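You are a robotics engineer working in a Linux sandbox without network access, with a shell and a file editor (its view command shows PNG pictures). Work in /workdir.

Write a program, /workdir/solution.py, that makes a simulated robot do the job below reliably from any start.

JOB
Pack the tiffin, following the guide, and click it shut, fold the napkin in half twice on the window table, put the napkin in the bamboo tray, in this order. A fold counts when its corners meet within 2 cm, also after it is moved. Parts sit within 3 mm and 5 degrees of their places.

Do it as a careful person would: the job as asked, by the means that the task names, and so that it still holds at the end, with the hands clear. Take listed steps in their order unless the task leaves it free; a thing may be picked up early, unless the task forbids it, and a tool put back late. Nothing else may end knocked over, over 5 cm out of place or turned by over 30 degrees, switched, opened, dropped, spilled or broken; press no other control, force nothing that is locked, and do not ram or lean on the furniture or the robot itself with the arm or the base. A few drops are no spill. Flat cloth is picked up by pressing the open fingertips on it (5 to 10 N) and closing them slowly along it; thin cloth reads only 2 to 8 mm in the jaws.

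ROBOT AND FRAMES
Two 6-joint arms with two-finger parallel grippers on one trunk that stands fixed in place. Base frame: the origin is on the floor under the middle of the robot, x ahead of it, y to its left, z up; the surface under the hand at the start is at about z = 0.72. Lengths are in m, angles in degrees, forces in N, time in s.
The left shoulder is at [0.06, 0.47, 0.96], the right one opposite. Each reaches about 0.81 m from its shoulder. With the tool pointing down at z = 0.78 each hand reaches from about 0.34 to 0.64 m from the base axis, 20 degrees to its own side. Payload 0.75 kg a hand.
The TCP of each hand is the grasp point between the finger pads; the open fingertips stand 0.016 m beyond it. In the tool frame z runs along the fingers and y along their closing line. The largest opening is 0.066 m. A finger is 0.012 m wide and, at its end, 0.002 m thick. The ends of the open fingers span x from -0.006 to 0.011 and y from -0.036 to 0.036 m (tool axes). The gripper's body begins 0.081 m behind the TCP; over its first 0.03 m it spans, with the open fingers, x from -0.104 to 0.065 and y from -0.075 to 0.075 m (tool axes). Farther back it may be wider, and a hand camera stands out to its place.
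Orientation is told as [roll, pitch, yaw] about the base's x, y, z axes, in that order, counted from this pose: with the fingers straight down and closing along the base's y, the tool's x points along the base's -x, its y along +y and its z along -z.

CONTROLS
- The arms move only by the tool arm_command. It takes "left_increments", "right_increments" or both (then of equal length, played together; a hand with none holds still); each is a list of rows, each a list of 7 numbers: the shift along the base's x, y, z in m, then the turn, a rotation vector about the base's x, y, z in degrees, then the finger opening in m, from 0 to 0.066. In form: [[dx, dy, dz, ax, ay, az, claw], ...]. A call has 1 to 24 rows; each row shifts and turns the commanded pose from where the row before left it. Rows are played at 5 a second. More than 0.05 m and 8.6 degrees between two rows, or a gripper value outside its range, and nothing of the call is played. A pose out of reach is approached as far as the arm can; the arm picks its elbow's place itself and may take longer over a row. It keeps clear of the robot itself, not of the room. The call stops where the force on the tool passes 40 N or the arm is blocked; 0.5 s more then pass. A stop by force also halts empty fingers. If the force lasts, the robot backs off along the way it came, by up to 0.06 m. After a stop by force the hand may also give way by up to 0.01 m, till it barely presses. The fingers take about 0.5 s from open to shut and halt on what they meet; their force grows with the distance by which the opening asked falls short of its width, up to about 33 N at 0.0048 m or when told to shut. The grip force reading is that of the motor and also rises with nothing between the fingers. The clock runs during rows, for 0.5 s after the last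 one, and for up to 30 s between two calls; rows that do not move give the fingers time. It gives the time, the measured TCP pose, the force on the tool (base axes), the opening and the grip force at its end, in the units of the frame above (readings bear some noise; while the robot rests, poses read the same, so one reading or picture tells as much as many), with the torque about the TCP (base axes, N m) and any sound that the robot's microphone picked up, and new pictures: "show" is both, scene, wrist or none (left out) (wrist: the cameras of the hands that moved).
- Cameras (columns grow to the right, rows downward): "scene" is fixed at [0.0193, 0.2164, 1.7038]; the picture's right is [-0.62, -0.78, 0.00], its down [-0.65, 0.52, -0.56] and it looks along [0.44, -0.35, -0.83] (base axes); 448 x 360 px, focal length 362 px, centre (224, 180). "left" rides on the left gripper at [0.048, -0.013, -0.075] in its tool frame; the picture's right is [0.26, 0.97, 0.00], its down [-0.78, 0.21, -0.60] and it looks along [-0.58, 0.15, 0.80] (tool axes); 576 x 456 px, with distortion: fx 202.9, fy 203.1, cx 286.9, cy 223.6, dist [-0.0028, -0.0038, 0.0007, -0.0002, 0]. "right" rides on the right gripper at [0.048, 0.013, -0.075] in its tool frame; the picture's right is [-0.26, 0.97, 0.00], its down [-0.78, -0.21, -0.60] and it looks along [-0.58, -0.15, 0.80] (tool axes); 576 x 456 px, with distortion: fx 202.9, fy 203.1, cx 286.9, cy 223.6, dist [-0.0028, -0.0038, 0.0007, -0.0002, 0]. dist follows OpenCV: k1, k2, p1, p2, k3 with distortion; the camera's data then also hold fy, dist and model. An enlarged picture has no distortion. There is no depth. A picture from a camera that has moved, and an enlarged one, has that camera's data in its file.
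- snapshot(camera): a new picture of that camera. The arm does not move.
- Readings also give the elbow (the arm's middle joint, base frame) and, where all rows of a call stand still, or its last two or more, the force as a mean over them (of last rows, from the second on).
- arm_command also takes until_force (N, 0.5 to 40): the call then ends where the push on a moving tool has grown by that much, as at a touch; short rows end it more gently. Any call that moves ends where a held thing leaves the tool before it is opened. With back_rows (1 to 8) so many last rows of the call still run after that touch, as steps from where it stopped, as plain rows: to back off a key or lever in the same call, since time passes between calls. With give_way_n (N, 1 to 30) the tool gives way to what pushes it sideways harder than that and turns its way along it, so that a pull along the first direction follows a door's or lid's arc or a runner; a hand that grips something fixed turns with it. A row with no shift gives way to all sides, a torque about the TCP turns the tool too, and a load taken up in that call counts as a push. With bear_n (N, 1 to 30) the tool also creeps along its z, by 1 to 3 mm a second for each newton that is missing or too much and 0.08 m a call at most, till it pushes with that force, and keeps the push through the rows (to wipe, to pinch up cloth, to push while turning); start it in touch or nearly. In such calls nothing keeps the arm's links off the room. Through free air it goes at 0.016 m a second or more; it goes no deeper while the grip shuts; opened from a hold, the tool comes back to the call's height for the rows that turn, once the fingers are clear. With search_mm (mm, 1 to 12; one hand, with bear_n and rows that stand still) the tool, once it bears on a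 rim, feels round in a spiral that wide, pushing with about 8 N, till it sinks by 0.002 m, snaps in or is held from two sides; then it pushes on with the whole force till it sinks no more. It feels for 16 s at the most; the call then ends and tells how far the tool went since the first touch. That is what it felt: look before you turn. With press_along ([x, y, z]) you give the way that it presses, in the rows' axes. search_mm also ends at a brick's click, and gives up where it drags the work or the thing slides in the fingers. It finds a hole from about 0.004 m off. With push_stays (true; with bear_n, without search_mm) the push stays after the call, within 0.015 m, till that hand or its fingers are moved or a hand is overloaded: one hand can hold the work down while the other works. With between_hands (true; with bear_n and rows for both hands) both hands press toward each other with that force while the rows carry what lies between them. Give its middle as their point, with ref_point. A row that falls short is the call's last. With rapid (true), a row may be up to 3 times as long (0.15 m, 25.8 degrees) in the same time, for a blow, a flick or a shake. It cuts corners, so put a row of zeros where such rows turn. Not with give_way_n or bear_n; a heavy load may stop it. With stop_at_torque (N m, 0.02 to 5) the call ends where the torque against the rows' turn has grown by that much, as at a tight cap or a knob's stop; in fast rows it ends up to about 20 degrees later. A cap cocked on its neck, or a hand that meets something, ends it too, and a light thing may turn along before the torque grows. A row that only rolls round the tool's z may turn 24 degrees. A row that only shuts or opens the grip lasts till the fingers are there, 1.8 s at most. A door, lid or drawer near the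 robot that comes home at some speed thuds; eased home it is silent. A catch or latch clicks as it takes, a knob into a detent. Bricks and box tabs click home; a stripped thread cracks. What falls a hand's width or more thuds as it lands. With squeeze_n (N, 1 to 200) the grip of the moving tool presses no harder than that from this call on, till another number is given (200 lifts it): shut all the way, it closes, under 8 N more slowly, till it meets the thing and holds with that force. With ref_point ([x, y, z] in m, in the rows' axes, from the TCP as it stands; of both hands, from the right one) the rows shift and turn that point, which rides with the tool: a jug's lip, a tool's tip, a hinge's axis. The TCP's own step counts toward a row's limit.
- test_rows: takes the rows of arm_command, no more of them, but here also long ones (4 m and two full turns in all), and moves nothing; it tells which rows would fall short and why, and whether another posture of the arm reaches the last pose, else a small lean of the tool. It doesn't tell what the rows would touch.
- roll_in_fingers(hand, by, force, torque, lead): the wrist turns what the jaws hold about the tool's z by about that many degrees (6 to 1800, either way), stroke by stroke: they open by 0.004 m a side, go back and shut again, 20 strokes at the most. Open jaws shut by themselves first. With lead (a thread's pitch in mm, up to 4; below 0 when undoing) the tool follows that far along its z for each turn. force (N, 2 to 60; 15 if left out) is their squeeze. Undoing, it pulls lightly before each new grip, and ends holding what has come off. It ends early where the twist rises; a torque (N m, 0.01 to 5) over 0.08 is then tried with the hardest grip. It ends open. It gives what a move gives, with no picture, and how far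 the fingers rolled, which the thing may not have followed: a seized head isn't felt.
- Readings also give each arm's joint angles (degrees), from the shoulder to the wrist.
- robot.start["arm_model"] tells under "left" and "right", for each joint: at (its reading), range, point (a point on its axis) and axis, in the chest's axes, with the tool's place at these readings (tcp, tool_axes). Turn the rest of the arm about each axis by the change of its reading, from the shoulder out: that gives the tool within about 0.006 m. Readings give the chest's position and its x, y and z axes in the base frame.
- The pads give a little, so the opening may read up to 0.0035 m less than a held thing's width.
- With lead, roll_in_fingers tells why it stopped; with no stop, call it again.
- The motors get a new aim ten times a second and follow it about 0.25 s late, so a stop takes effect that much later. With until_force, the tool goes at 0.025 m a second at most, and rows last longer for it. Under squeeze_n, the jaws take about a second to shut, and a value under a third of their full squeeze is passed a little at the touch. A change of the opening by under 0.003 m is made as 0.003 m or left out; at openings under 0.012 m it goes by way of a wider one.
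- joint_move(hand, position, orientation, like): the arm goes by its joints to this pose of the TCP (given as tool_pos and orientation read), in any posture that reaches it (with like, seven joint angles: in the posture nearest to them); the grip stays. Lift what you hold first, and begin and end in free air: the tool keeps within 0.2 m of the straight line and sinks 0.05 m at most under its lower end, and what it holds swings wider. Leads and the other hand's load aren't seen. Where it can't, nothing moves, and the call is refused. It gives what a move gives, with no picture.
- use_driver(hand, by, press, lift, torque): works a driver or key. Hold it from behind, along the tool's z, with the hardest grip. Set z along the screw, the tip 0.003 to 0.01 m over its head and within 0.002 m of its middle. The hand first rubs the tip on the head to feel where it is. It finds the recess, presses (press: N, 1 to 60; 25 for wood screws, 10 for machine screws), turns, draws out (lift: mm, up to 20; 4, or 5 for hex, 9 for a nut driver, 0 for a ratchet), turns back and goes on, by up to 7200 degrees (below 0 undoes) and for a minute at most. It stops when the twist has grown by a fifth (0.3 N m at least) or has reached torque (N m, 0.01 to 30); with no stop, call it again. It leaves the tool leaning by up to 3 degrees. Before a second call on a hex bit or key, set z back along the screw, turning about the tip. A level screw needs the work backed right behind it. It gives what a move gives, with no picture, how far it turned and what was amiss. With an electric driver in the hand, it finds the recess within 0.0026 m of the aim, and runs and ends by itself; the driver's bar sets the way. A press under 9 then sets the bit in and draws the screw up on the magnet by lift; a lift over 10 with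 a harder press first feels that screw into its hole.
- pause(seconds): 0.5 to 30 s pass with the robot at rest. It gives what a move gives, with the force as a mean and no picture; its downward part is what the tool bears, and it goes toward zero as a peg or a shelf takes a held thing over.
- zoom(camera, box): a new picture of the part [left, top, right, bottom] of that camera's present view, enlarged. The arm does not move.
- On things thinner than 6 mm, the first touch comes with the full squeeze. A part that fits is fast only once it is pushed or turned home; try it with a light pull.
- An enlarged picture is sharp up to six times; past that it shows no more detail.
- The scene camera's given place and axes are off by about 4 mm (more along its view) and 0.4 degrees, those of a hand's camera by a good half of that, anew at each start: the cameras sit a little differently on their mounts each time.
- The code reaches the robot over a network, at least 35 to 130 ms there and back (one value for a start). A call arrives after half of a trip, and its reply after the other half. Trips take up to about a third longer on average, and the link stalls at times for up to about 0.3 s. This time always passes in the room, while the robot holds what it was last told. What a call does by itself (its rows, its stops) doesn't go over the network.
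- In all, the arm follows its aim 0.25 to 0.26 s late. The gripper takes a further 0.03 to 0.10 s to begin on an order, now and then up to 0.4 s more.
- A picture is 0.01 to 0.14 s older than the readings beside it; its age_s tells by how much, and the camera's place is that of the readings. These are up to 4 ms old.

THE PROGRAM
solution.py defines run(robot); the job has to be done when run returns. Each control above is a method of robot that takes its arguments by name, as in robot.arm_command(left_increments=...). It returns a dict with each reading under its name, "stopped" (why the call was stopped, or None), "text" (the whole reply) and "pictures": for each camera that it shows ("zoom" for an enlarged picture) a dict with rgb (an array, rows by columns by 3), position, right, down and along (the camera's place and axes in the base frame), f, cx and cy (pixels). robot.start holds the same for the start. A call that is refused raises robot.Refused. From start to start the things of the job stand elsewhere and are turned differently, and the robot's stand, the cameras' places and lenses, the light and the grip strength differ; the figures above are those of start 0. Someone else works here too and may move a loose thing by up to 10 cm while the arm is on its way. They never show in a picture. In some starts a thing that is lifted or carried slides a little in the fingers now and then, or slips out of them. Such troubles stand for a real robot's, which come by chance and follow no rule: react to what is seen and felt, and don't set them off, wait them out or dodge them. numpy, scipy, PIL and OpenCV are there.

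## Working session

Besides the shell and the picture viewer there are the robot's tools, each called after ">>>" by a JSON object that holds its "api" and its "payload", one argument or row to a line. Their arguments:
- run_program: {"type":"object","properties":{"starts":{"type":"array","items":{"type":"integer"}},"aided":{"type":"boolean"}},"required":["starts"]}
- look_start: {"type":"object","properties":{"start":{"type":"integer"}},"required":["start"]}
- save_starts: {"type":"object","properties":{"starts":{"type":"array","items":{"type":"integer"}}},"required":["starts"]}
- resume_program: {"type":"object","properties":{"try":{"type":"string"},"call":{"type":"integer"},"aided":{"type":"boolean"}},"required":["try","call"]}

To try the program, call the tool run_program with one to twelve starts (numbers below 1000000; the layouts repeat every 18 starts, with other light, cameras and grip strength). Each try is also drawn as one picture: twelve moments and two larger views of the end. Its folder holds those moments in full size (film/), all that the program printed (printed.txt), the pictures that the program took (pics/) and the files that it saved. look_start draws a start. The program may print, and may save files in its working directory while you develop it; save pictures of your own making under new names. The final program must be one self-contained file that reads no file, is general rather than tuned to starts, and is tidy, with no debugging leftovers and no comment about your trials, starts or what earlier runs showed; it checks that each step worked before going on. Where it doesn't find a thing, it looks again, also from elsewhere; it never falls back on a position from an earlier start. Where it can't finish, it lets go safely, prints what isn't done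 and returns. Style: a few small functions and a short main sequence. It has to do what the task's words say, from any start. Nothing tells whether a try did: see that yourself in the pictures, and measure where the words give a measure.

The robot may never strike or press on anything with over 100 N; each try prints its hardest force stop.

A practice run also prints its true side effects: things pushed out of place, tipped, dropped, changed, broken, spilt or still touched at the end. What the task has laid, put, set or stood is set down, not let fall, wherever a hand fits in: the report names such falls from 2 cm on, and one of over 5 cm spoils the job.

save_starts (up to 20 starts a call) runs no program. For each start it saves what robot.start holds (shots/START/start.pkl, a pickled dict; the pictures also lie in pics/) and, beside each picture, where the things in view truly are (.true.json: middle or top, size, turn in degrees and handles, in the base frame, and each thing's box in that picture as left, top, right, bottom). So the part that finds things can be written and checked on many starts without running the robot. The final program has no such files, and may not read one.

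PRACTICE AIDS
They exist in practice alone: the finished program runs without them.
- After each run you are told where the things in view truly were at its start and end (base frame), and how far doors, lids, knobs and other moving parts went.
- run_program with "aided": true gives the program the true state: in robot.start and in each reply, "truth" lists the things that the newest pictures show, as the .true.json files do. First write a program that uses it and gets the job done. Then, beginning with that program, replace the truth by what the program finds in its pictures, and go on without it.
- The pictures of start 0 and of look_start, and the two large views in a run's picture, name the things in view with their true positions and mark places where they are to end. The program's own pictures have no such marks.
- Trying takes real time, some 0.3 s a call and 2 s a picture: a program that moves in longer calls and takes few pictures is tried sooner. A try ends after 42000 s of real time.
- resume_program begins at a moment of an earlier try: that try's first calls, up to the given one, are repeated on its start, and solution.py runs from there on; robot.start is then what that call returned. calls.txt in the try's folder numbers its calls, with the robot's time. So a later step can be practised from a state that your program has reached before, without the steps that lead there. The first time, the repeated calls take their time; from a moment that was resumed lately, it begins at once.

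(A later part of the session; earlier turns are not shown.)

```bash
cd /workdir; cat > a.py <<'E'
from sv import *
import sys
for s,f in runs():
    d=survey_of(s,f)
    def resid():
        o=[]
        for v in d.views:
            p,u,n=board_marks(v,d.board,6); o.append(np.median(np.abs(((v.project(on_board(d.board,p))-u)*n).sum(1))) if len(p) else -1)
        return np.round(o,1)
    r0=resid(); b0=d.board.copy(); d.R.offsets=np.zeros(6); d.R.mount=np.zeros(6); tb=d.true('blue board')[0]
    d.board,n,e=calibrate(d.views,np.r_[tb['centre'][:2],D(tb['yaw']+90)]+[.005,-.005,.01])
    y=d.thing(d.true('yellow tin')[0]); p=y.pos; y.fit(d.views)
    print(s,r0,(1e3*(b0-d.board)).round(1),n,round(e,2),'yellow sup %.2f stain %.2f'%(y.support,y.stain(d.views)),(1e3*(y.pos-p)).round(1))
    st=pickle.load(open(f'data/sv{s}.pkl','rb')); st['board']=d.board; st['R']=(d.R.offsets,d.R.mount); pickle.dump(st,open(f'data/sv{s}.pkl','wb'))
E
OMP_NUM_THREADS=1 python3 a.py
```

```text
0 [0.2 0.3 0.6 0.2 0.3 0.2] [ 2.  -4.1  1.2] 265 0.27 yellow sup 0.30 stain 0.03 [-1.   0.3  0. ]
2 [0.1 0.1 0.2 0.1 0.1 0.2] [-0.   0.   0.1] 277 0.26 yellow sup 0.40 stain 0.03 [-0.8  0.2  0.6]
3 [0.1 0.1 0.2 0.2 0.1 0.2] [-0.  -0.2 -0.5] 287 0.26 yellow sup 0.49 stain 0.04 [0.3 0.4 0.2]
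5 [0.3 0.2 0.2 0.1 0.1 0.2] [ 0.1 -0.1 -0.4] 253 0.26 yellow sup 0.50 stain 0.03 [0.3 0.8 0.3]
6 [0.5 0.5 0.4 0.2 0.3 0.1] [ 1.6 -0.7 10.3] 253 0.23 yellow sup 0.51 stain 0.02 [-0.   1.2  0.5]
7 [0.2 0.1 0.2 0.3 0.1 0.2] [ 0.2 -5.5  1.3] 254 0.23 yellow sup 0.56 stain 0.03 [-0.2  0.3  0.9]
8 [1.6 0.3 0.5 0.3 0.6 0.5] [ 4.2 -3.2 -4. ] 295 0.28 yellow sup 0.51 stain 0.03 [0.5 1.  0.3]
10 [0.3 0.4 0.3 0.2 0.4 0.2] [  4.   -8.6 -16. ] 283 0.24 yellow sup 0.50 stain 0.03 [-0.4  1.   0.5]
12 [0.2 0.3 0.3 0.2 0.3 0.2] [2.6 0.6 8.8] 253 0.3 yellow sup 0.59 stain 0.04 [-0.2  0.8  0.7]
13 [0.3 0.4 0.2 0.3 0.8 0.2] [ 3.  -6.7 -9.5] 270 0.25 yellow sup 0.47 stain 0.01 [0.8 0.7 0. ]
14 [0.4 0.4 0.2 0.2 0.1 0.3] [-0.2 -0.1 -0.2] 274 0.25 yellow sup 0.49 stain 0.01 [1.4 0.2 0.1]
16 [0.1 0.1 0.2 0.1 0.1 0.1] [-0.1  0.1 -0. ] 242 0.24 yellow sup 0.46 stain 0.15 [-0.3  3.8  1.2]
17 [0.2 0.1 0.2 0.1 0.4 0.1] [ 0.3 -6.1  0.9] 265 0.23 yellow sup 0.47 stain 0.02 [-0.7 -0.1  0.8]
21 [0.1 0.1 0.1 0.1 0.1 0.2] [0.6 1.3 4.7] 287 0.21 yellow sup 0.52 stain 0.01 [0.2 0.4 0.6]
22 [0.2 1.3 0.3 0.1 0.4 0.1] [ 1.6 -0.8  9.4] 267 0.28 yellow sup 0.51 stain 0.04 [-0.   0.2  0.2]
24 [0.2 0.7 0.4 0.2 0.3 0.1] [-0.1 -2.7 10.5] 256 0.26 yellow sup 0.43 stain 0.02 [-0.3  2.   1. ]
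25 [0.2 0.3 0.3 0.1 0.3 0.1] [ 1.1 -4.8  1.6] 247 0.23 yellow sup 0.45 stain 0.03 [-0.1  0.2  1.2]
26 [1.4 0.2 0.6 0.4 0.9 0.3] [ 4.  -3.6 -4.8] 289 0.24 yellow sup 0.46 stain 0.03 [0.7 1.2 0.5]
29 [0.3 0.4 0.6 0.3 0.4 0.3] [  2.7  -8.9 -13.7] 286 0.22 yellow sup 0.42 stain 0.03 [0.8 0.3 0.1]
34 [0.5 0.2 0.2 0.1 0.5 0.2] [ 3.  -0.8  8.1] 260 0.25 yellow sup 0.29 stain 0.14 [-1.6  0.5  0.5]
```

```bash
cd /workdir; cat > a.py <<'E'
from sv import *
for s,f in runs():
  if s in(3,16,34,0):
    d=survey_of(s,f)
    for k in('yellow tin','green tin'):
        t=d.thing(d.true(k)[0]); o=[]
        for dz in np.arange(-.004,-.046,-.005):
            C=[]
            for v in d.views:
                W=ring(.056,dz); p=t.pos+W; u=v.project(p); ok=((unit(v.pos-p)*unit(W*[1,1,0])).sum(1)>.3)&(sample(v.free,u)>.5); C.append(sample(v.rgb,u)[ok])
            n=[len(c) for c in C]; C=np.vstack(C); o.append(np.median(-np.diff(C)/(C.sum(1,keepdims=True)+20),0))
        print(s,k,n,(np.array(o)*100).round().astype(int).tolist())
E
python3 a.py; OMP_NUM_THREADS=1 python3 det.py
```

```text
0 yellow tin [12, 0, 6, 0, 13, 19] [[3, 2], [9, 10], [13, 16], [13, 17], [13, 16], [9, 10], [2, -1], [-3, -6], [-4, -8]]
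0 green tin [24, 0, 13, 5, 0, 0] [[-4, -3], [-13, 3], [-19, 10], [-20, 10], [-20, 9], [-19, 9], [-14, 5], [-8, -4], [-6, -8]]
3 yellow tin [10, 5, 0, 0, 13, 18] [[5, 4], [10, 13], [14, 18], [15, 19], [14, 18], [10, 12], [3, 2], [-3, -4], [-4, -5]]
3 green tin [24, 0, 10, 7, 0, 0] [[-4, 0], [-15, 7], [-20, 15], [-21, 15], [-20, 14], [-20, 14], [-14, 7], [-6, -2], [-4, -4]]
16 yellow tin [10, 0, 6, 0, 9, 19] [[2, 2], [8, 11], [12, 18], [13, 19], [13, 18], [10, 13], [3, 3], [-3, -4], [-3, -5]]
16 green tin [24, 0, 13, 11, 0, 0] [[-5, -1], [-15, 8], [-22, 14], [-23, 14], [-22, 14], [-21, 13], [-16, 7], [-8, -1], [-4, -5]]
34 yellow tin [11, 4, 4, 0, 13, 19] [[5, 3], [10, 10], [14, 15], [15, 16], [14, 15], [11, 10], [5, 2], [-1, -4], [-2, -6]]
34 green tin [24, 0, 10, 7, 0, 0] [[-4, -1], [-15, 6], [-20, 12], [-21, 13], [-20, 12], [-18, 11], [-12, 4], [-6, -3], [-4, -6]]
 0 tr MISS(0,1) 9.00/0.16 e4.1 | ye 0.44/0.00 e0.8 | re 0.72/0.00 e0.6 | gr 0.82/0.00 e1.5 | li 0.67/0.14 e0.7 | ro 0.74/0.34 e1.6 | la 0.88/0.21 e0.9 3.3s
 2 tr 0.53/0.00 e2.4 | ye 0.39/0.00 e0.6 | re 0.72/0.00 e1.4 | gr 0.79/0.00 e1.2 | li 0.69/0.00 e0.4 | ro MISS(2,3) 0.69/0.28 e8.4 | la MISS(2,4) 0.91/0.17 e5.3 3.4s
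 3 tr 0.61/0.03 e0.2 | ye 0.32/0.00 e1.8 | re 0.72/0.00 e0.2 | gr 0.80/0.00 e1.2 | li 0.88/0.15 e0.6 | ro 0.84/0.19 e0.6 | la 0.97/0.46 e1.0 4.0s
 5 tr 0.75/0.10 e0.3 | ye 0.51/0.00 e0.8 | re 0.73/0.00 e0.7 | gr 0.66/0.00 e1.0 | li 0.99/0.11 e1.0 | ro 0.94/0.33 e0.6 | la MISS(3,4) 0.93/0.20 e4.7 4.3s
 6 tr 0.81/0.00 e0.4 | ye 0.49/0.00 e1.2 | re 0.72/0.00 e0.6 | gr 0.83/0.00 e1.7 | li 0.78/0.12 e1.3 | ro 0.76/0.42 e1.9 | la 0.96/0.22 e1.1 3.6s
 7 tr 0.69/0.17 e1.3 | ye 0.55/0.00 e0.4 | re 0.81/0.00 e1.1 | gr 0.81/0.00 e0.6 | li 0.98/0.12 e0.7 | ro 0.85/0.22 e0.8 | la 0.99/0.23 e1.4 4.1s
 8 tr 0.69/0.00 e1.2 | ye 0.51/0.00 e1.1 | re 0.73/0.00 e0.7 | gr 0.74/0.00 e2.2 | li 0.84/0.13 e1.2 | ro 0.68/0.22 e1.2 | la 0.89/0.19 e1.0 4.0s
10 tr 0.66/0.00 e1.5 | ye 0.48/0.00 e1.2 | re 0.71/0.00 e1.3 | gr 0.68/0.00 e1.2 | li 0.91/0.05 e1.4 | ro 0.76/0.30 e1.8 | la 0.85/0.17 e3.6 3.5s
12 tr 0.71/0.13 e0.3 | ye 0.56/0.00 e0.9 | re 0.73/0.00 e1.1 | gr 0.68/0.00 e1.6 | li 0.97/0.08 e1.2 | ro 0.85/0.36 e0.9 | la 0.74/0.24 e0.6 3.9s
13 tr 0.61/0.15 e0.8 | ye 0.47/0.00 e1.3 | re 0.72/0.00 e0.2 | gr 0.73/0.00 e1.2 | li 0.72/0.16 e0.7 | ro 0.63/0.43 e0.9 | la MISS(3,4) 0.98/0.84 e14.6 3.9s
14 tr 0.50/0.00 e1.1 | ye 0.48/0.00 e1.4 | re 0.71/0.00 e0.3 | gr 0.64/0.00 e0.5 | li 0.85/0.05 e0.4 | ro 0.71/0.30 e1.1 | la 0.86/0.17 e1.8 3.6s
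16 tr 0.71/0.14 e1.0 | ye 0.47/0.00 e3.9 | re 0.62/0.00 e0.8 | gr 0.68/0.00 e1.5 | li 0.60/0.06 e1.5 | ro 0.74/0.34 e0.9 | la MISS(3,4) 0.80/0.26 e5.0 3.5s
17 tr 0.62/0.20 e0.4 | ye 0.48/0.00 e0.6 | re 0.70/0.00 e0.4 | gr 0.79/0.00 e1.4 | li 0.69/0.07 e0.6 | ro 0.76/0.55 e0.7 | la 0.82/0.20 e0.4 3.3s
21 tr 0.65/0.00 e0.4 | ye 0.55/0.00 e0.4 | re 0.73/0.00 e0.2 | gr 0.80/0.00 e0.9 | li 0.95/0.08 e0.8 | ro 0.90/0.29 e1.1 | la 0.94/0.38 e0.8 3.1s
22 tr 0.71/0.02 e1.4 | ye 0.48/0.00 e0.2 | re 0.73/0.00 e0.8 | gr 0.67/0.00 e2.2 | li 0.87/0.06 e0.6 | ro 0.82/0.23 e1.0 | la MISS(2,4) 0.98/0.28 e6.1 3.6s
24 tr 0.71/0.00 e0.5 | ye 0.46/0.00 e2.0 | re 0.63/0.00 e0.7 | gr 0.71/0.00 e1.8 | li 0.74/0.21 e0.5 | ro 0.74/0.37 e1.2 | la 0.89/0.24 e0.7 3.2s
25 tr 0.63/0.00 e1.9 | ye 0.37/0.00 e2.7 | re 0.72/0.00 e1.2 | gr 0.71/0.00 e0.1 | li 0.86/0.21 e0.4 | ro 0.62/0.42 e1.7 | la 0.73/0.28 e1.7 3.7s
26 tr 0.70/0.00 e1.0 | ye 0.46/0.00 e1.7 | re 0.61/0.00 e0.8 | gr 0.77/0.00 e2.4 | li 0.69/0.20 e1.1 | ro 0.73/0.25 e1.5 | la 0.72/0.26 e1.0 3.6s
29 tr 0.62/0.00 e1.3 | ye 0.45/0.00 e0.7 | re 0.73/0.00 e1.0 | gr 0.78/0.00 e0.4 | li 0.77/0.00 e0.7 | ro 0.68/0.36 e1.7 | la 0.90/0.36 e1.9 3.3s
34 tr 0.62/0.00 e0.8 | ye MISS(0,1) 9.00/0.00 e0.0 | re 0.66/0.00 e1.3 | gr 0.78/0.00 e1.4 | li 0.71/0.32 e1.6 | ro 0.71/0.37 e1.6 | la 0.78/0.32 e2.0 3.5s
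```

```bash
cd /workdir; cat > a.py <<'E'
from sv import *
import off
ims=[]
for s,f in runs():
  if s in(2,13,22,34):
    d=survey_of(s,f); B=Bench(d.R,d.board); off.DEBUG=lambda *a:None
    for kind,sh in SHAPES.items():
        got=B.search(kind,d.views,d.board[:2]+[.02,.05],(.27,.45),B.things)[:sh.count]; B.things+=got
        for o in d.true(kind):
            t=d.thing(o); g=min(got,key=lambda k:gap(k.pos,t.pos)) if got else None
            if g is None or gap(g.pos,t.pos)>.004:
                print(s,kind,t.pos,g and (g.pos-t.pos),g and g.support); 
                for v in d.views:
                    u=v.project(t.pos)
                    if sample(v.free,u[None])[0]>.5 and gap(v.pos,t.pos)<1.7*(v.pos[2]-t.pos[2]):
                        im=np.uint8(np.clip(v.rgb,0,255)); h=30 if sh.count>1 else 70; im=cv2.resize(cv2.getRectSubPix(im,(2*h,2*h),tuple(u.round())),(240,240),interpolation=cv2.INTER_CUBIC)
                        for k,c in((t,(0,255,0)),(g,(255,0,255))):
                            if k: [cv2.circle(im,tuple(np.int32((p-u.round()+h)*120/h)),1,c,-1) for p in k.outline(v,30)[1]]
                        ims.append(im)
mont(ims[:24],cols=8,w=200)
E
python3 a.py
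```

```text
2 roti [ 0.361 -0.437  0.739] [-0.006 -0.006  0.001] 0.5255102040816326
2 laddoo [ 0.653 -0.096  0.727] [-0.004  0.004  0.01 ] 0.9166666666666666
2 laddoo [ 0.65  -0.272  0.746] [ 0.004  0.001 -0.009] 0.7920792079207921
13 laddoo [ 0.57  -0.201  0.746] [ 0.008  0.012 -0.009] 0.8666666666666667
22 laddoo [ 0.596 -0.219  0.746] [ 0.006  0.002 -0.007] 0.7558139534883721
22 laddoo [ 0.596 -0.299  0.746] [ 0.006 -0.001 -0.008] 0.8111111111111111
34 yellow tin [ 0.529 -0.459  0.775] None None
```

View /workdir/v/a.png

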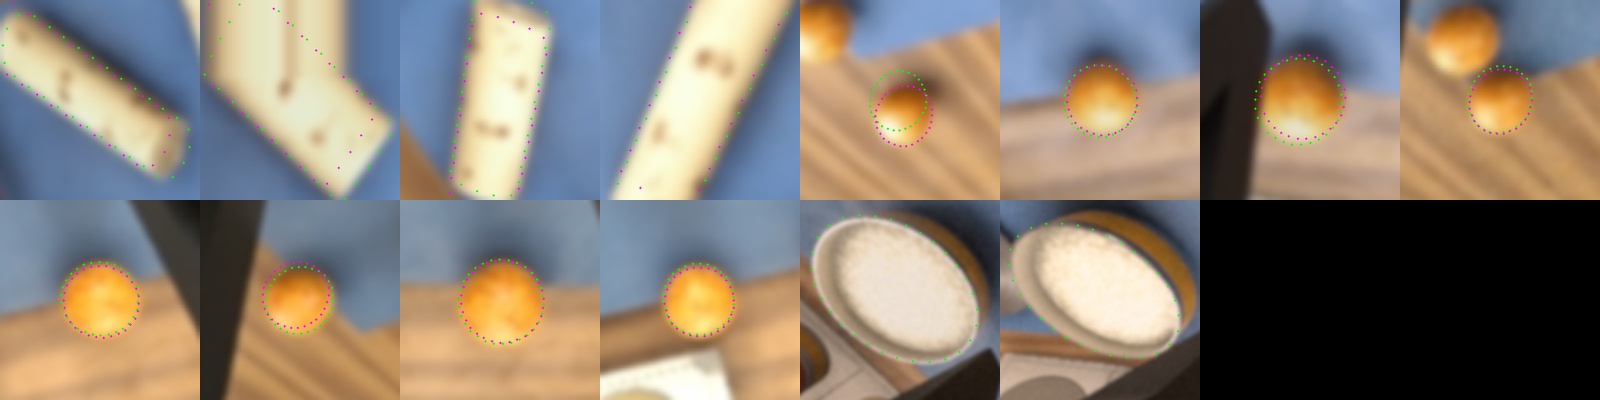

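```bash
cd /workdir
python3 - <<'E'
s=open('src/50_things.py').read()
s=s.replace("IN_HAND = np.array([0.01, 0.01, 0.002, 0.02, 0.02, 0.1])\n","")
s=s.replace("def fit(self, views, spread=RESTING, reach=0.006):","def fit(self, views, spread=RESTING, axes=np.eye(3), reach=0.006):")
s=s.replace("self.pos, self.rot = pos + x[:3], turn(x[3:]) @ rot","self.pos, self.rot = pos + axes @ x[:3], turn(axes @ x[3:]) @ rot")
s=s.replace("""        self.miss = misses(x)
        self.support = (np.abs(self.miss) < 1.0).sum()""","""        self.support = (np.abs(misses(x)) < 1.0).sum()""")
s=s.replace("colours, skin = [], self.pos + self.shape.skin @ self.rot.T","colours, skin = [], self.pos + self.shape.skin")
s=s.replace("""        self.shape, self.body, self.support = SHAPES[kind], SHAPES[kind].body, 0.0
""","""        self.shape, self.body, self.support = SHAPES[kind], SHAPES[kind].body, 0.0
        self.small = self.shape.count > 1
""")
s=s[:s.index('class Bench:')]+'''class Bench:
    """The board and the things on and round it, as last seen; of the stack, only its top and what lies in that."""
    HOLLOW = ("tray", "red tin", "green tin")

    def __init__(self, arm, board):
        self.arm, self.board, self.things, self.hold = arm, board, [], None

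    def all(self, kind):
        return [thing for thing in self.things if thing.kind == kind]

    def contents(self, tin):
        return [thing for thing in self.things if thing.small and not tin.small and gap(thing.pos, tin.pos) < 0.05]

    def floor(self, xy, small=False):
        """The height on which a thing would stand at these points; a small one may lie in the tray or a tin."""
        local = (xy - self.board[:2]) @ turn(self.board[2] * UP)[:2, :2]
        level = np.where((np.abs(local) < BOARD_HALF).all(-1), BOARD_Z, TABLE_Z)
        for thing in self.things:
            if small and thing.kind in self.HOLLOW:
                inside = thing.distance(np.concatenate([xy, 0 * xy[..., :1]], -1)) < -0.012
                level = np.maximum(level, inside * (thing.pos[2] - thing.shape.height + FLOOR))
        return level

    def overlap(self, thing, other):
        if thing.small and other.kind in self.HOLLOW:
            return False
        return other.distance(at(thing.pos, 0)) < min(thing.shape.radius + thing.shape.core[1], TIN_RADIUS) - 0.008

    def search(self, kind, views, centre, half, others, level=None):
        """The things of a kind that these views show near a point, apart from the others; the surest first."""
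        plan, shape, found, kept = Plan(centre[:2], half, 0.002), SHAPES[kind], [], []
        floor = self.floor(plan.xy, shape.count > 1) if level is None else np.full(plan.xy.shape[:2], level)
        for thing in candidates(kind, views, plan, floor, 6 + 6 * shape.count):
            if thing.stain(views) < 0.13:
                near = [view for view in views if gap(view.pos, thing.pos) < 1.7 * (view.pos[2] - thing.pos[2])]
                found.append((thing.fit(near or views).support - 3 * max(0, thing.stain(views) - 0.04), thing))
        DEBUG("search", kind, found)
        for merit, thing in sorted(found, key=lambda entry: -entry[0]):
            if merit > (0.45 if thing.small else 0.2) and not any(self.overlap(thing, other) for other in others + kept):
                kept.append(thing)
        return kept

    def seek(self, thing, views, half):
        """The likeliest sighting of a thing near where it was, or None."""
        others = [other for other in self.things if gap(other.pos, thing.pos) > (0 if thing.small else 0.05)]
        foot = thing.pos[2] - thing.shape.height
        found = self.search(thing.kind, views, thing.pos, half, others, foot if foot > BOARD_Z + 0.02 and not thing.small else None)
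        return found[0] if found else None

    def update(self, thing, sighting):
        for food in self.contents(thing):
            food.pos = food.pos + at(sighting.pos - thing.pos, 0)
        thing.pos, thing.rot, thing.support = sighting.pos, turn(sighting.yaw * UP), sighting.support

    def confirm(self, thing, view):
        """Find a thing again in a close view, where it was or near there; tell whether it is seen."""
        guesses = [thing.pos]
        if thing.small and thing.pos[2] < BOARD_Z + 0.03:
            levels = set(self.floor(thing.pos[:2] + ring(0.02, 0, 8)[:, :2], True))
            guesses = [view.ground(view.project(thing.pos), level + thing.shape.height) for level in levels]
        sightings = [Thing(thing.kind, pos, thing.yaw).fit([view], reach=reach) for pos in guesses for reach in (0.003, 0.008)]
        if max(sighting.support for sighting in sightings) < 0.65:
            sightings += filter(None, [self.seek(thing, [view], 0.14)])
        best = max(sightings, key=lambda sighting: sighting.support)
        DEBUG("confirm", thing, best)
        if best.support > 0.4:
            self.update(thing, best)
        return best.support > 0.4
'''
open('src/50_things.py','w').write(s)

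h=open('src/10_head.py').read()
h=h.replace('''    """A step that cannot be finished."""
''','''    """A step that cannot be finished."""


class Mishap(Trouble):
    """Something went wrong, and the step may be tried again."""
''')
open('src/10_head.py','w').write(h)

a=open('src/20_arm.py').read()
a=a.replace('''    if reply["short"] and reply["short"] < len(way) and not reply["stopped"]:''','''    if reply["stopped"]:
        raise Mishap(reply["stopped"])
    if reply["short"] and reply["short"] < len(way):''')
a=a.replace('''            if self.reply["stopped"] or np.linalg.norm(self.pos - pos) < within:''','''            if np.linalg.norm(self.pos - pos) < within:''')
a=a.replace('''raise Trouble(f"the {arm.side} arm cannot''','''raise Mishap(f"the {arm.side} arm cannot''')
open('src/20_arm.py','w').write(a)
E
cat > src/60_tiffin.py <<'E'

# ---------------------------------------------------------------- handling

# wall: how far from its middle a thing is pinched; level: the fingertips' height over its origin;
# widths: what the jaws read on it; squeeze: the force to hold it with; lean: the best lean of the hand;
# play: how far it may sit from where it was taken, in tool axes (three shifts and three turns).
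Grip = namedtuple("Grip", "wall level openings widths squeeze lean play")
TIN_GRIP = Grip(0.055, -0.024, (0.024, 0.014), (0.001, 0.008), 200, 0, (0.01, 0.01, 0.002, 0.02, 0.02, 0.02))
GRIPS = {
    "red tin": TIN_GRIP, "green tin": TIN_GRIP,
    "lid": Grip(0, 0.009, (0.045,), (0.014, 0.030), 200, 0, (0.01, 0.001, 0.002, 0.01, 0.03, 0.01)),
    "roti": Grip(0, -0.003, (0.038, 0.028), (0.014, 0.027), 8, 0, (0.01, 0.0001, 0.002, 0.002, 0.05, 0.003)),
    "laddoo": Grip(0, -0.003, (0.054, 0.044), (0.028, 0.040), 8, 0.2, (0.01, 0.0001, 0.002, 0.01, 0.01, 0.01)),
}
MOST_TILT = 0.25                               # from this tilt a laddoo still rocks back onto its foot


def hand_points(opening):
    """Points on the fingers, the gripper's body and the cameras in tool axes, and the room that each needs."""
    fingers = [(0.004 + x * (0.006 + 0.3 * up), side * (opening / 2 + y * (0.002 + 0.3 * up)), 0.016 - up)
               for up in np.arange(0, 0.08, 0.006) for x in (-1, 0, 1) for y in (0, 1) for side in (-1, 1)]
    body = [(x, y, z) for x in np.linspace(-0.104, 0.065, 9) for y in np.linspace(-0.075, 0.075, 7) for z in (-0.081, -0.11)]
    body += [(x, y, z) for x, z in ((0.075, -0.065), (0.035, -0.06), (-0.16, -0.13)) for y in (-0.02, 0.01, 0.04)]
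    return np.array(fingers + body), np.r_[np.zeros(len(fingers)), np.full(len(body), 0.005)]


def room(bench, thing, pose, opening):
    """The least gap between the hand at a pose and all but this thing."""
    points, needs = hand_points(opening)
    points = pose[0] + points @ pose[1].T
    gaps = [other.distance(points) for other in bench.things if other is not thing and gap(other.pos, pose[0]) < 0.3]
    local, own = [(p - at(bench.board, TABLE_Z)) @ turn(bench.board[2] * UP) for p in (points, thing.pos)]
    foot = max(0.195, own[0] + 0.03)                                  # the guide leans back behind the board
    gaps += [0.87 * (foot + 0.55 * local[:, 2] - local[:, 0]), np.where(needs > 0, local[:, 2], 1)]
    return (np.min(gaps, 0) - needs).min()


def feasible(bench, thing, pose, opening):
    """Whether the hand can come to a pose along its fingers, touching nothing but with their very tips."""
    way = [(pose[0] - back * pose[1][:, 2], pose[1]) for back in (0, 0.02, 0.05, 0.09)]
    return (all(room(bench, thing, step, opening) > least for step, least in zip(way, (-0.004, 0, 0, 0)))
            and all(bench.arm.posture(*step, 0.035) is not None for step in way))


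def inner_pose(food, point, yaw, tin):
    """The hand's orientation at a point in a tin: it leans clear of the wall."""
    outward, share = bearing(point - tin.pos), min(1.0, gap(point, tin.pos) / 0.022)
    if food.kind == "roti":
        return hand_pose(wrap(yaw, np.pi), 0.09 * share, outward)
    return hand_pose(outward, GRIPS[food.kind].lean * share, outward)


def plan_grasp(bench, thing, goal=None):
    """The best pose and opening to take a thing, or None; with a goal, such that it can stand level there."""
    arm, grip, plans = bench.arm, GRIPS[thing.kind], []
    for tin in bench.things:
        if tin.kind.endswith("tin") and thing in bench.contents(tin):
            return *tip_pose(thing.pos + grip.level * UP, inner_pose(thing, thing.pos, thing.yaw, tin)), grip.openings[-1]
    yaws = thing.yaw + np.arange(0, 2 * np.pi, np.pi if thing.kind == "roti" else np.pi / 10)
    for yaw, wall, lean in product(yaws, {grip.wall, -grip.wall}, np.arange(0, 0.9 if goal is None else 0.45, 0.105)):
        tip = thing.pos + wall * heading(yaw + np.pi / 2) + grip.level * UP
        for side in (0,) if not lean else np.arange(8) * np.pi / 4 if thing.kind == "laddoo" else (0, np.pi):
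            pose, tilt = tip_pose(tip, hand_pose(yaw, lean, yaw + side)), gap(lean * heading(side), (grip.lean, 0))
            twist = abs(wrap(yaw - bearing(tip - arm.shoulder))) + 0.5 * abs(wrap(yaw - bearing(-arm.rot[:, 0])))
            if goal is None or tilt < MOST_TILT:
                plans += [(min(room(bench, thing, pose, opening), 0.006) + 0.15 * opening - 0.012 * tilt - 0.0006 * twist, pose, opening)
                          for opening in grip.openings]
    for _, (pos, rot), opening in sorted(plans, key=lambda plan: -plan[0]):
        arrives = goal is None or thing.small or arm.posture(pos + goal - thing.pos + 0.03 * UP, rot, 0.06) is not None
        if arrives and feasible(bench, thing, (pos, rot), opening):
            return pos, rot, opening
    return None


def travel(bench, pos, rot):
    """Go up, across above everything, and down to a pose."""
    arm, height = bench.arm, max(thing.pos[2] + thing.shape.top for thing in bench.things) + 0.055
    if gap(arm.pos, pos) > 0.04 or np.linalg.norm(turn_between(arm.rot, rot)) > 0.3:
        if arm.tip[2] < height - 0.015:
            arm.move(*arm.reaching(at(arm.tip, height), arm.rot))
        arm.move(*arm.reaching(at(pos + rot @ TIP, max(height, (pos + rot @ TIP)[2])), rot))
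    arm.move(pos, rot, within=0.002)


def look_down(bench, point, height, turned=0.0):
    """A view from the hand's camera, set right above a point."""
    arm, yaw = bench.arm, bearing(point - bench.arm.shoulder) + turned
    spot = arm.shoulder + limited(at(point + 0.035 * heading(yaw) - arm.shoulder, 0), 0.62)
    arm.opening = OPEN
    travel(bench, *arm.reaching(at(spot, height), hand_pose(yaw)))
    return look(arm)


def recover(bench, thing):
    """Look for a thing from above: round where it was, and then all over the board."""
    height = max(other.pos[2] + other.shape.top for other in bench.things) + 0.1
    views = [look_down(bench, thing.pos, height, turned) for turned in (0, 1.2)]
    sighting = bench.seek(thing, views, 0.2)
    if not sighting:
        sighting = bench.seek(thing, views + survey_board(bench.arm, bench.board), 0.5)
    if not sighting:
        raise Trouble(f"the {thing.kind} is not to be found")
    bench.update(thing, sighting)


def inspect(bench, tin, *foods):
    """Look straight down on a tin, and see where it and these things in it are."""
    view = look_down(bench, tin.pos, tin.pos[2] + 0.055)
    for thing in (tin, *foods):
        if not bench.confirm(thing, view):
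            recover(bench, thing)
    DEBUG("inspect", (tin, *foods))


class Hold:
    """A thing in the fingers, and where it sits in them."""

    def __init__(self, arm, thing):
        self.arm, self.thing, self.grip = arm, thing, GRIPS[thing.kind]
        self.pos, self.rot = (thing.pos - arm.pos) @ arm.rot, arm.rot.T @ thing.rot
        self.pos[1], self.upright = np.sign(self.pos[1]) * self.grip.wall, arm.rot

    def firm(self):
        return self.grip.widths[0] < self.arm.width < self.grip.widths[1]

    def check(self):
        if not self.firm():
            raise Mishap(f"the {self.thing.kind} is not in the fingers")

    def measure(self):
        """Look where it sits now; give the view, with the thing blotted out."""
        self.check()
        view = look(self.arm)
        seen = Thing(self.thing.kind, view.from_tool(self.pos))
        seen.rot = view.tool @ self.rot
        if seen.fit([view], np.array(self.grip.play), view.tool).support > 0.25:
            self.pos = (seen.pos - view.tcp) @ view.tool
        DEBUG("held", self, seen)
        view.hide(np.vstack([seen.points(), seen.points() - (not seen.small) * seen.shape.height * UP]), 4)
        return view

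    def pose(self, goal, rot):
        """The hand's pose, turned so, that brings the thing's foot to where it stands at goal."""
        return goal - rot @ self.pos + self.thing.shape.height * (rot @ self.rot @ UP - UP) * [1, 1, 0], rot


def take(bench, thing, pos, rot, opening):
    """Go to a thing, see that it is still there, and lift it; tell whether it was."""
    arm, grip = bench.arm, GRIPS[thing.kind]
    arm.opening = opening
    for rise in (0.05, 0.0):
        planned, yaw = thing.pos, thing.yaw
        travel(bench, pos - (rise + thing.shape.top - grip.level + 0.012) * rot[:, 2], rot)
        if not bench.confirm(thing, look(arm)):
            recover(bench, thing)
            return False
        spin = (thing.kind == "roti") * wrap(thing.yaw - yaw, np.pi)
        if gap(thing.pos, planned) > 0.008 or abs(spin) > 0.15:
            return False
        pos, rot = thing.pos + turn(spin * UP) @ (pos - planned), turn(spin * UP) @ rot
    arm.move(pos - 0.012 * rot[:, 2], rot, step=0.012, within=0.0015)
    arm.move(pos, rot, step=0.006, within=0.0012)
    arm.grip(0.0, squeeze_n=grip.squeeze)
    bench.hold = Hold(arm, thing)
    DEBUG("gripped", bench.hold, pos)
    arm.move(pos - 0.04 * rot[:, 2], rot, step=0.012)
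    bench.hold.check()
    return True


def set_down(bench, goal, rot, clear, drop=-0.002):
    """Lower the held thing from so far above its goal, open the fingers a little, and draw them out."""
    arm, hold = bench.arm, bench.hold
    pos, rot = hold.pose(goal, rot)
    arm.move(pos + clear * UP, rot, step=0.012, within=0.001)
    arm.move(pos + max(drop, 0.003) * UP, rot, step=0.005, within=0.0008)
    if drop < 0.003:
        arm.move(pos + drop * UP, rot, step=0.003)
    hold.check()
    DEBUG("down", hold, pos)
    bench.hold, hold.thing.pos, hold.thing.rot = None, goal, turn(bearing(rot @ hold.rot[:, 0]) * UP)
    arm.grip(arm.width + (0.005 if hold.thing.small else 0.012), 2)
    DEBUG("open", hold, pos)
    arm.follow([(pos + drop * UP - rise * rot[:, 2], rot) for rise in (0.003, 0.006, 0.01, 0.015, 0.022, 0.032, 0.045, 0.06)])


def free_spots(bench, thing):
    """Places on the board in easy reach, the roomiest first."""
    grid = on_board(bench.board, np.array([(x, y, BOARD_Z) for x in np.arange(-0.1, 0.11, 0.02) for y in np.arange(-0.24, 0.25, 0.02)]))
    spots = np.array([spot for spot in grid if 0.33 < gap(spot, bench.arm.shoulder) < 0.52])
    others = [other for other in bench.things if other is not thing and other not in bench.contents(thing)]
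    return spots[np.argsort(-np.min([other.distance(spots) for other in others], 0))], others


def put_aside(bench):
    """Set the held thing down on a free part of the board, level as it was."""
    hold, shoulder = bench.hold, bench.arm.shoulder
    for spot in free_spots(bench, hold.thing)[0]:
        goal = spot + hold.thing.shape.height * UP
        rot = turn(hold.thing.small * wrap(bearing(goal - shoulder) - bearing(hold.thing.pos - shoulder)) * UP) @ hold.upright
        if feasible(bench, hold.thing, hold.pose(goal, rot), bench.arm.width + 0.012):
            travel(bench, *hold.pose(goal + 0.03 * UP, rot))
            return set_down(bench, goal, rot, 0.012)
    raise Trouble(f"there is no room to put down the {hold.thing.kind}")


def drag_stack(bench, tin):
    """Pinch the top tin's rim and draw the stack to a freer part of the board."""
    arm, (spots, others) = bench.arm, free_spots(bench, tin)
    for spot in spots:
        way = at(tin.pos, BOARD_Z) + np.linspace(0.1, 1, 10)[:, None] * at(spot - tin.pos, 0)
        if 0.04 < gap(spot, tin.pos) < 0.14 and min(other.distance(way).min() for other in others) > TIN_RADIUS:
            break
    else:
        raise Trouble("there is no room to move the tiffin to")
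    shift, arm.opening = at(spot - tin.pos, 0), 0.024
    pos, rot = tip_pose(tin.pos + 0.055 * unit(shift) - 0.012 * UP, hand_pose(wrap(bearing(shift) + np.pi / 2, np.pi)))
    travel(bench, pos + 0.025 * UP, rot)
    arm.move(pos, rot, step=0.008, within=0.002)
    arm.grip(0.0, squeeze_n=200)
    arm.move(pos + shift, rot, step=0.005)
    arm.grip(0.024, 2)
    arm.move(arm.pos + 0.05 * UP, step=0.01)
    bench.update(tin, Thing(tin.kind, tin.pos + shift))
    inspect(bench, tin)


def fetch(bench, thing, goal, stack):
    """Get a thing into the fingers; where it is hard to get at, first move it or the stack."""
    for _ in range(6):
        if bench.hold:
            return bench.hold
        if plan := plan_grasp(bench, thing, goal):
            take(bench, thing, *plan)
        elif plan := plan_grasp(bench, thing):
            if take(bench, thing, *plan):
                put_aside(bench)
        elif stack.kind != "yellow tin" and gap(stack.pos, thing.pos) < 0.25:
            drag_stack(bench, stack)
        else:
            break
    raise Trouble(f"the {thing.kind} cannot be taken")


def regain(bench):
    """After a mishap: go up, and if the held thing has got away, look for it."""
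    arm, hold = bench.arm, bench.hold
    arm.grip(arm.opening, 2)
    below = arm.pos + arm.rot @ hold.pos if hold else None
    arm.move(*arm.reaching(arm.tip - 0.04 * arm.rot[:, 2], arm.rot))
    if hold and not hold.firm():
        bench.hold, thing = None, hold.thing
        thing.pos = at(below, BOARD_Z + thing.shape.height)
        recover(bench, thing)


def persist(step, bench, thing, *place):
    """Repeat a step till it is seen to have worked."""
    for _ in range(6):
        try:
            if step(bench, thing, *place):
                return
        except Mishap as mishap:
            print(f"{thing.kind}: {mishap}; trying again")
            regain(bench)
    raise Trouble(f"the {thing.kind} is not in its place")


# ---------------------------------------------------------------- the tiffin

# Per piece: its place in the tin, in the board's axes, and how high over the floor the fingers let it go.
ROTI_SLOTS = [(0, 0.024, 0.001), (0, -0.024, 0.001), (0, 0, 0.008)]
LADDOO_SLOTS = [(0.0195, 0.0195, 0.003), (0.0195, -0.0195, 0.003), (-0.0195, -0.0195, 0.003), (-0.0195, 0.0195, 0.003)]


def seat(tier, base):
    """Where a tin or the lid sits on the tin below it."""
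    return base.pos + (tier.shape.height - NESTING) * UP


def press_home(bench, tier):
    """Press on the middle of a tin's floor, or on the lid's knob; tell whether it is heard to catch."""
    arm, outward = bench.arm, unit(at(tier.pos - bench.arm.shoulder, 0))
    level = tier.pos[2] + (tier.shape.top if tier.kind == "lid" else FLOOR - tier.shape.height)
    down = -UP - 0.25 * outward                 # the soft arm would slide outward under a push straight down
    arm.opening = 0.008
    pos, rot = arm.reaching(at(tier.pos, level), hand_pose(bearing(outward)))
    travel(bench, pos + 0.006 * UP, rot)
    for force in (8, 16, 23, 30):
        reply = play({arm: [[0] * 6 + [arm.opening]] * 7}, bear_n=force, press_along=list(unit(down)))
        DEBUG("press", force, pos)
        if "heard: snap" in reply["text"]:
            break
    for _ in range(6):
        if arm.pos[2] < pos[2] + 0.02:
            play({arm: [[*(-0.008 * down), 0, 0, 0, arm.opening]] * 4})
    return "heard: snap" in reply["text"]


def stack(bench, tier, base):
    """Set a tin or the lid on the top tin and press it home."""
    hold = fetch(bench, tier, seat(tier, base), base)
    aside = hold.upright @ [0.045, -0.1 if hold.pos[1] > 0 else 0.1, 0]
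    pos, rot = hold.pose(seat(tier, base) - at(aside, -0.03), hold.upright)
    travel(bench, *bench.arm.reaching(pos + rot @ TIP, rot))
    if not bench.confirm(base, hold.measure()):
        put_aside(bench)
        recover(bench, base)
        return False
    bench.arm.move(*hold.pose(seat(tier, base) + 0.03 * UP, rot))
    hold.measure()
    set_down(bench, seat(tier, base), rot, 0.012)
    inspect(bench, tier)
    if gap(tier.pos, base.pos) > 0.006 or not press_home(bench, tier):
        return False
    bench.things = [thing for thing in bench.things if thing is tier or gap(thing.pos, tier.pos) > 0.05]
    return True


def pack(bench, food, tin, slot):
    """Lay a roti or a laddoo at its place in a tin."""
    offset, yaw = turn(bench.board[2] * UP) @ at(slot, food.shape.height + FLOOR - tin.shape.height), bench.board[2]
    hold = fetch(bench, food, tin.pos + offset, tin)
    rot, planned = inner_pose(food, tin.pos + offset, yaw, tin), tin.pos
    travel(bench, *hold.pose(at(tin.pos + offset, tin.pos[2] + food.shape.height + 0.012), rot))
    if not bench.confirm(tin, hold.measure()):
        put_aside(bench)
        recover(bench, tin)
    if not bench.hold or gap(tin.pos, planned) > 0.008:
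        return False
    set_down(bench, tin.pos + offset, rot, food.shape.height + food.shape.top, slot[2])
    inspect(bench, tin, food)
    return gap(food.pos, tin.pos + offset) < 0.01


def pack_tiffin(bench):
    """Follow the guide: the red tin, three rotis, the green tin, four laddoos, the lid."""
    (yellow,), (red,), (green,), (lid,) = map(bench.all, ("yellow tin", "red tin", "green tin", "lid"))
    inspect(bench, yellow)
    for tin, base, kind, slots in ((red, yellow, "roti", ROTI_SLOTS), (green, red, "laddoo", LADDOO_SLOTS)):
        persist(stack, bench, tin, base)
        for food, slot in zip(sorted(bench.all(kind), key=lambda food: gap(food.pos, bench.arm.shoulder)), slots):
            persist(pack, bench, food, tin, slot)
    persist(stack, bench, lid, green)
E
cat > src/55_survey.py <<'E'

# Per view: its place from the board's middle, its height, the hand's turn and lean in degrees, the opening.
BOARD_VIEWS = [(0.02, 0.17, 0.98, 0, -15, 0.066), (0.02, -0.12, 0.98, 0, -15, 0.04), (-0.03, -0.12, 0.93, -70, 0, 0.066),
               (-0.03, -0.02, 0.93, -100, 0, 0.04), (-0.05, 0.05, 0.93, 80, 0, 0.066), (0.02, 0.2, 0.92, 20, 0, 0.04)]
MORE_VIEWS = [(0.08, 0.3, 0.94, 30, 10, 0.066), (0.0, 0.3, 0.94, -40, 0, 0.066), (0.1, 0.05, 0.94, 0, 0, 0.066),
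              (-0.08, 0.05, 0.94, 0, 0, 0.066), (0.03, -0.25, 0.94, -20, 0, 0.066)]


def survey_board(arm, board, places=BOARD_VIEWS):
    views = []
    for x, y, z, yaw, lean, arm.opening in places:
        rot = hand_pose(*np.radians([yaw, lean, yaw]))
        arm.move(*arm.reaching(at(board[:2] + [x, y], z) + rot @ TIP, rot))
        views.append(look(arm))
    return views


def take_stock(arm):
    """Find the board, calibrate the arm on it, and find all things there; give also the views."""
    board = find_board(View(arm.robot.snapshot(camera="scene")["pictures"]["scene"]))
    views = survey_board(arm, board)
    bench = Bench(arm, calibrate(views, board)[0])
    for places in ([], MORE_VIEWS):
        more, bench.things = survey_board(arm, bench.board, places), []
        for kind, shape in SHAPES.items():
            bench.things += bench.search(kind, views + more, bench.board[:2] + [0.02, 0.05], (0.29, 0.45), bench.things)[:shape.count]
        missing = [kind for kind, shape in SHAPES.items() if len(bench.all(kind)) < shape.count]
        if not missing:
            return bench, views
    raise Trouble(f"not all is to be found: {', '.join(missing)}")
E
cat > t_tif.py <<'E'
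mm=lambda v,k=0:(np.array(v)*1e3).round(k).astype(float if k else int).tolist()
def nearest(d,t): return min(d.true(t.kind),key=lambda o:np.linalg.norm(d.thing(o).pos-t.pos))
def report(d,kinds=('red tin','roti','green tin','laddoo','lid')):
    y=np.array(d.true('yellow tin')[0]['centre']); Rm=turn(D(d.true('blue board')[0]['yaw']+90)*UP); out=[]
    for k in kinds:
        for o in d.true(k):
            e=(np.array(o['centre'])-y)@Rm
            if np.hypot(*e[:2])<.05: out.append('%s%s'%(k[:2],mm(e[:2] if k in('roti','laddoo') else e))+('y%d'%np.degrees(wrap(D(o['yaw']+90)-d.board[2],np.pi)) if k=='roti' else '')+('t%d'%o['tilt'] if o['tilt'] else ''))
    return ('Y%s '%mm(y[:2])+' '.join(out)).replace(', ',',')
def tif_hooks(d,verbose=False):
    R=d.R; p=lambda *a:print(*[str(k).replace(', ',',') for k in a],end=' ')
    def dbg(tag,*a):
        if DRY: return
        if tag=='gripped': p(a[0].thing.kind,'y%d l%d'%(np.degrees(bearing(-R.rot[:,0])),np.degrees(np.arccos(-R.rot[2,2]))),'t=%.0f'%R.reply['t'])
        if tag=='held': h=a[0]; p('held',mm(h.pos-TIP),'%.1f'%a[1].support,'t%d'%nearest(d,a[1])['tilt'])
        if tag=='confirm' and (a[1].support<.55 or gap(a[0].pos,a[1].pos)>.006): p('<%s %.2f moved %d>'%(a[0].kind,a[1].support,1e3*gap(a[0].pos,a[1].pos)))
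        if tag=='down': p('dn',mm(R.pos-a[1]))
        if tag=='press' and 'heard' in R.reply['text']: p('snap',a[0])
        if tag=='inspect':
            t=a[0]; print('seen',*[mm(((k.pos-t[0].pos)@turn(d.board[2]*UP))[:2]) for k in t[1:]],report(d,[t[-1].kind]))
    globals().update(DEBUG=dbg,nap=lambda *a:None); hook(d)
def stock(d):
    if DRY:
        tb=d.true('blue board')[0]; d.board=np.r_[tb['centre'][:2],D(tb['yaw']+90)]; Thing.fit=lambda s,*a,**k:s; Hold.firm=lambda s:True; Bench.confirm=lambda *a:True
        B=Bench(d.R,d.board); B.things=[d.thing(o) for o in d.T if o['name'] in NAME]; inner=press_home; globals()['press_home']=lambda *a:inner(*a) or True
        for t in B.things: t.pos[2]=max(t.pos[2],TABLE_Z+t.shape.height)
        inner2=take
        def tk(B,t,p,r,w): print('[%s %d w%d y%d l%d]'%(t.kind[:2],1e3*room(B,t,(p,r),w),w*1e3,np.degrees(bearing(-r[:,0])),np.degrees(np.arccos(min(1,-r[2,2])))),end=' '); return inner2(B,t,p,r,w)
        globals()['take']=tk
        if os.environ.get('MOVE'): B.all('yellow tin')[0].pos[:2]+=eval(os.environ['MOVE'])
        return B
    B,d.V=take_stock(d.R); d.board=B.board
    for e in d.log: e['tag']='survey'
    print('stock err',mm(max(gap(t.pos,d.thing(nearest(d,t)).pos) for t in B.things))); return B
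E
cat > t22.py <<'E'
def run(robot):
    d=Dev(robot); tif_hooks(d)
    try:
        d.L.move(P(.3,.3,.95)); B=stock(d); pack_tiffin(B); d.R.move(P(.3,-.45,.98),hand_pose(0))
        if not DRY: d.scene(P(.52,-.46,.8),.12); print('END',report(d))
    except Trouble as e: print('TROUBLE',e)
    finally: d.save()
E
python3 - <<'E'
t=open('t_common.py').read()
t=t.replace("'left joints allow',","'heard: snap','left joints allow',").replace("print('  !! t=%.1f'%r['t'],odd)","print('  !! t=%.1f'%r['t'],[l[:110] for l in odd])")
open('t_common.py','w').write(t)
E
cat t_common.py t_tif.py t22.py > t.py; ./build.sh t.py; for s in 0 2 3 4 5 9 15 16 17; do echo -n "$s "; DRY=1 python3 dry.py $s 2>&1 | tail -4; done; MOVE="[.008,.053]" DRY=1 python3 dry.py 2 | tail
```

```text
0 [re 55 w24 y-18 l0] [ro 65 w38 y89 l0] [ro 11 w38 y89 l0] [ro 11 w38 y93 l0] [gr 28 w24 y-18 l0] [la 16 w54 y9 l12] [la 7 w54 y-78 l24] [la 24 w54 y26 l12] [li 9 w45 y-18 l0] dry ok 279.60000000000036 199
2 [re 28 w24 y-1 l0] [ro 14 w38 y2 l0] [ro 30 w38 y43 l0] [ro 11 w38 y13 l0] [gr 28 w24 y-19 l0] [la 9 w54 y17 l6] [la 14 w54 y-11 l18] [la 11 w54 y26 l18] [la 22 w54 y22 l36] [la 82 w54 y-43 l12] [li 14 w45 y-1 l0] dry ok 366.40000000000003 237
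3 [re 34 w24 y-18 l0] [ro 23 w38 y89 l0] [ro 20 w38 y89 l0] [ro 5 w28 y57 l0] [gr 28 w24 y-18 l0] [la 9 w54 y18 l6] [la 17 w54 y18 l12] [la 13 w54 y0 l12] [la 9 w54 y0 l12] [li 9 w45 y-18 l0] dry ok 312.4000000000005 228
4 [re 68 w24 y0 l0] [ro 29 w38 y6 l0] [ro 11 w38 y89 l0] [ro 11 w38 y-82 l0] [gr 28 w24 y-18 l0] [la 9 w54 y18 l6] [la 16 w54 y18 l12] [la 8 w54 y-14 l18] [la 7 w54 y0 l12] [li 14 w45 y0 l0] dry ok 326.6000000000004 247
5 [re 55 w24 y-18 l0] [ro 7 w28 y89 l0] [ro 30 w38 y-5 l0] [ro 12 w38 y89 l0] [gr 28 w24 y-18 l0] [la 11 w54 y19 l18] [la 18 w54 y20 l12] [la 11 w54 y18 l12] [la 5 w54 y-22 l18] [li 27 w45 y-18 l0] dry ok 310.60000000000036 222
9 [re 50 w24 y0 l0] [ro 39 w38 y94 l0] [ro 8 w38 y80 l0] [ro 11 w38 y89 l0] [gr 27 w24 y-18 l0] [la 13 w54 y18 l12] [la 12 w54 y-1 l12] [la 22 w54 y18 l12] [la 9 w54 y29 l48] laddoo: the right arm cannot reach [ 0.378 -0.669  0.932]; trying again
[li 8 w45 y-90 l0] dry ok 318.2000000000005 228
15 [re 29 w24 y0 l0] [ro 6 w38 y89 l0] [ro 13 w38 y-6 l0] [ro 11 w38 y89 l0] [gr 28 w24 y-18 l0] [la 9 w54 y18 l6] [la 13 w54 y31 l12] [la 36 w54 y17 l12] [la 20 w54 y34 l30] laddoo: the right arm cannot reach [ 0.381 -0.678  0.756]; trying again
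[li 14 w45 y0 l0] dry ok 364.20000000000016 239
16 [re 33 w24 y0 l0] [ro 23 w38 y89 l0] [ro 17 w38 y89 l0] [ro 11 w38 y-63 l0] [gr 28 w24 y-18 l0] [la 9 w54 y18 l12] [la 7 w54 y-98 l24] [la 32 w54 y26 l12] [la 6 w54 y9 l12] [li 7 w45 y-90 l0] dry ok 307.0000000000003 211
17 [re 34 w24 y-18 l0] [ro 23 w38 y89 l0] [ro 23 w38 y89 l0] [ro 11 w38 y89 l0] [gr 28 w24 y-18 l0] [la 5 w44 y-82 l24] [la 16 w54 y18 l12] [la 14 w54 y10 l12] [la 11 w54 y25 l12] [li 9 w45 y-18 l0] dry ok 296.20000000000016 199
[re 28 w24 y-1 l0] [ro 14 w38 y2 l0] [ro 44 w38 y43 l0] [ro 11 w38 y13 l0] [gr 28 w24 y-19 l0] [la -1 w54 y-55 l24] [la 3 w44 y15 l42] [la 82 w54 y-27 l12] [la 18 w54 y8 l18] [la 22 w54 y22 l36] [la 82 w54 y-43 l12] [li 31 w45 y-1 l0] dry ok 415.0 264
```

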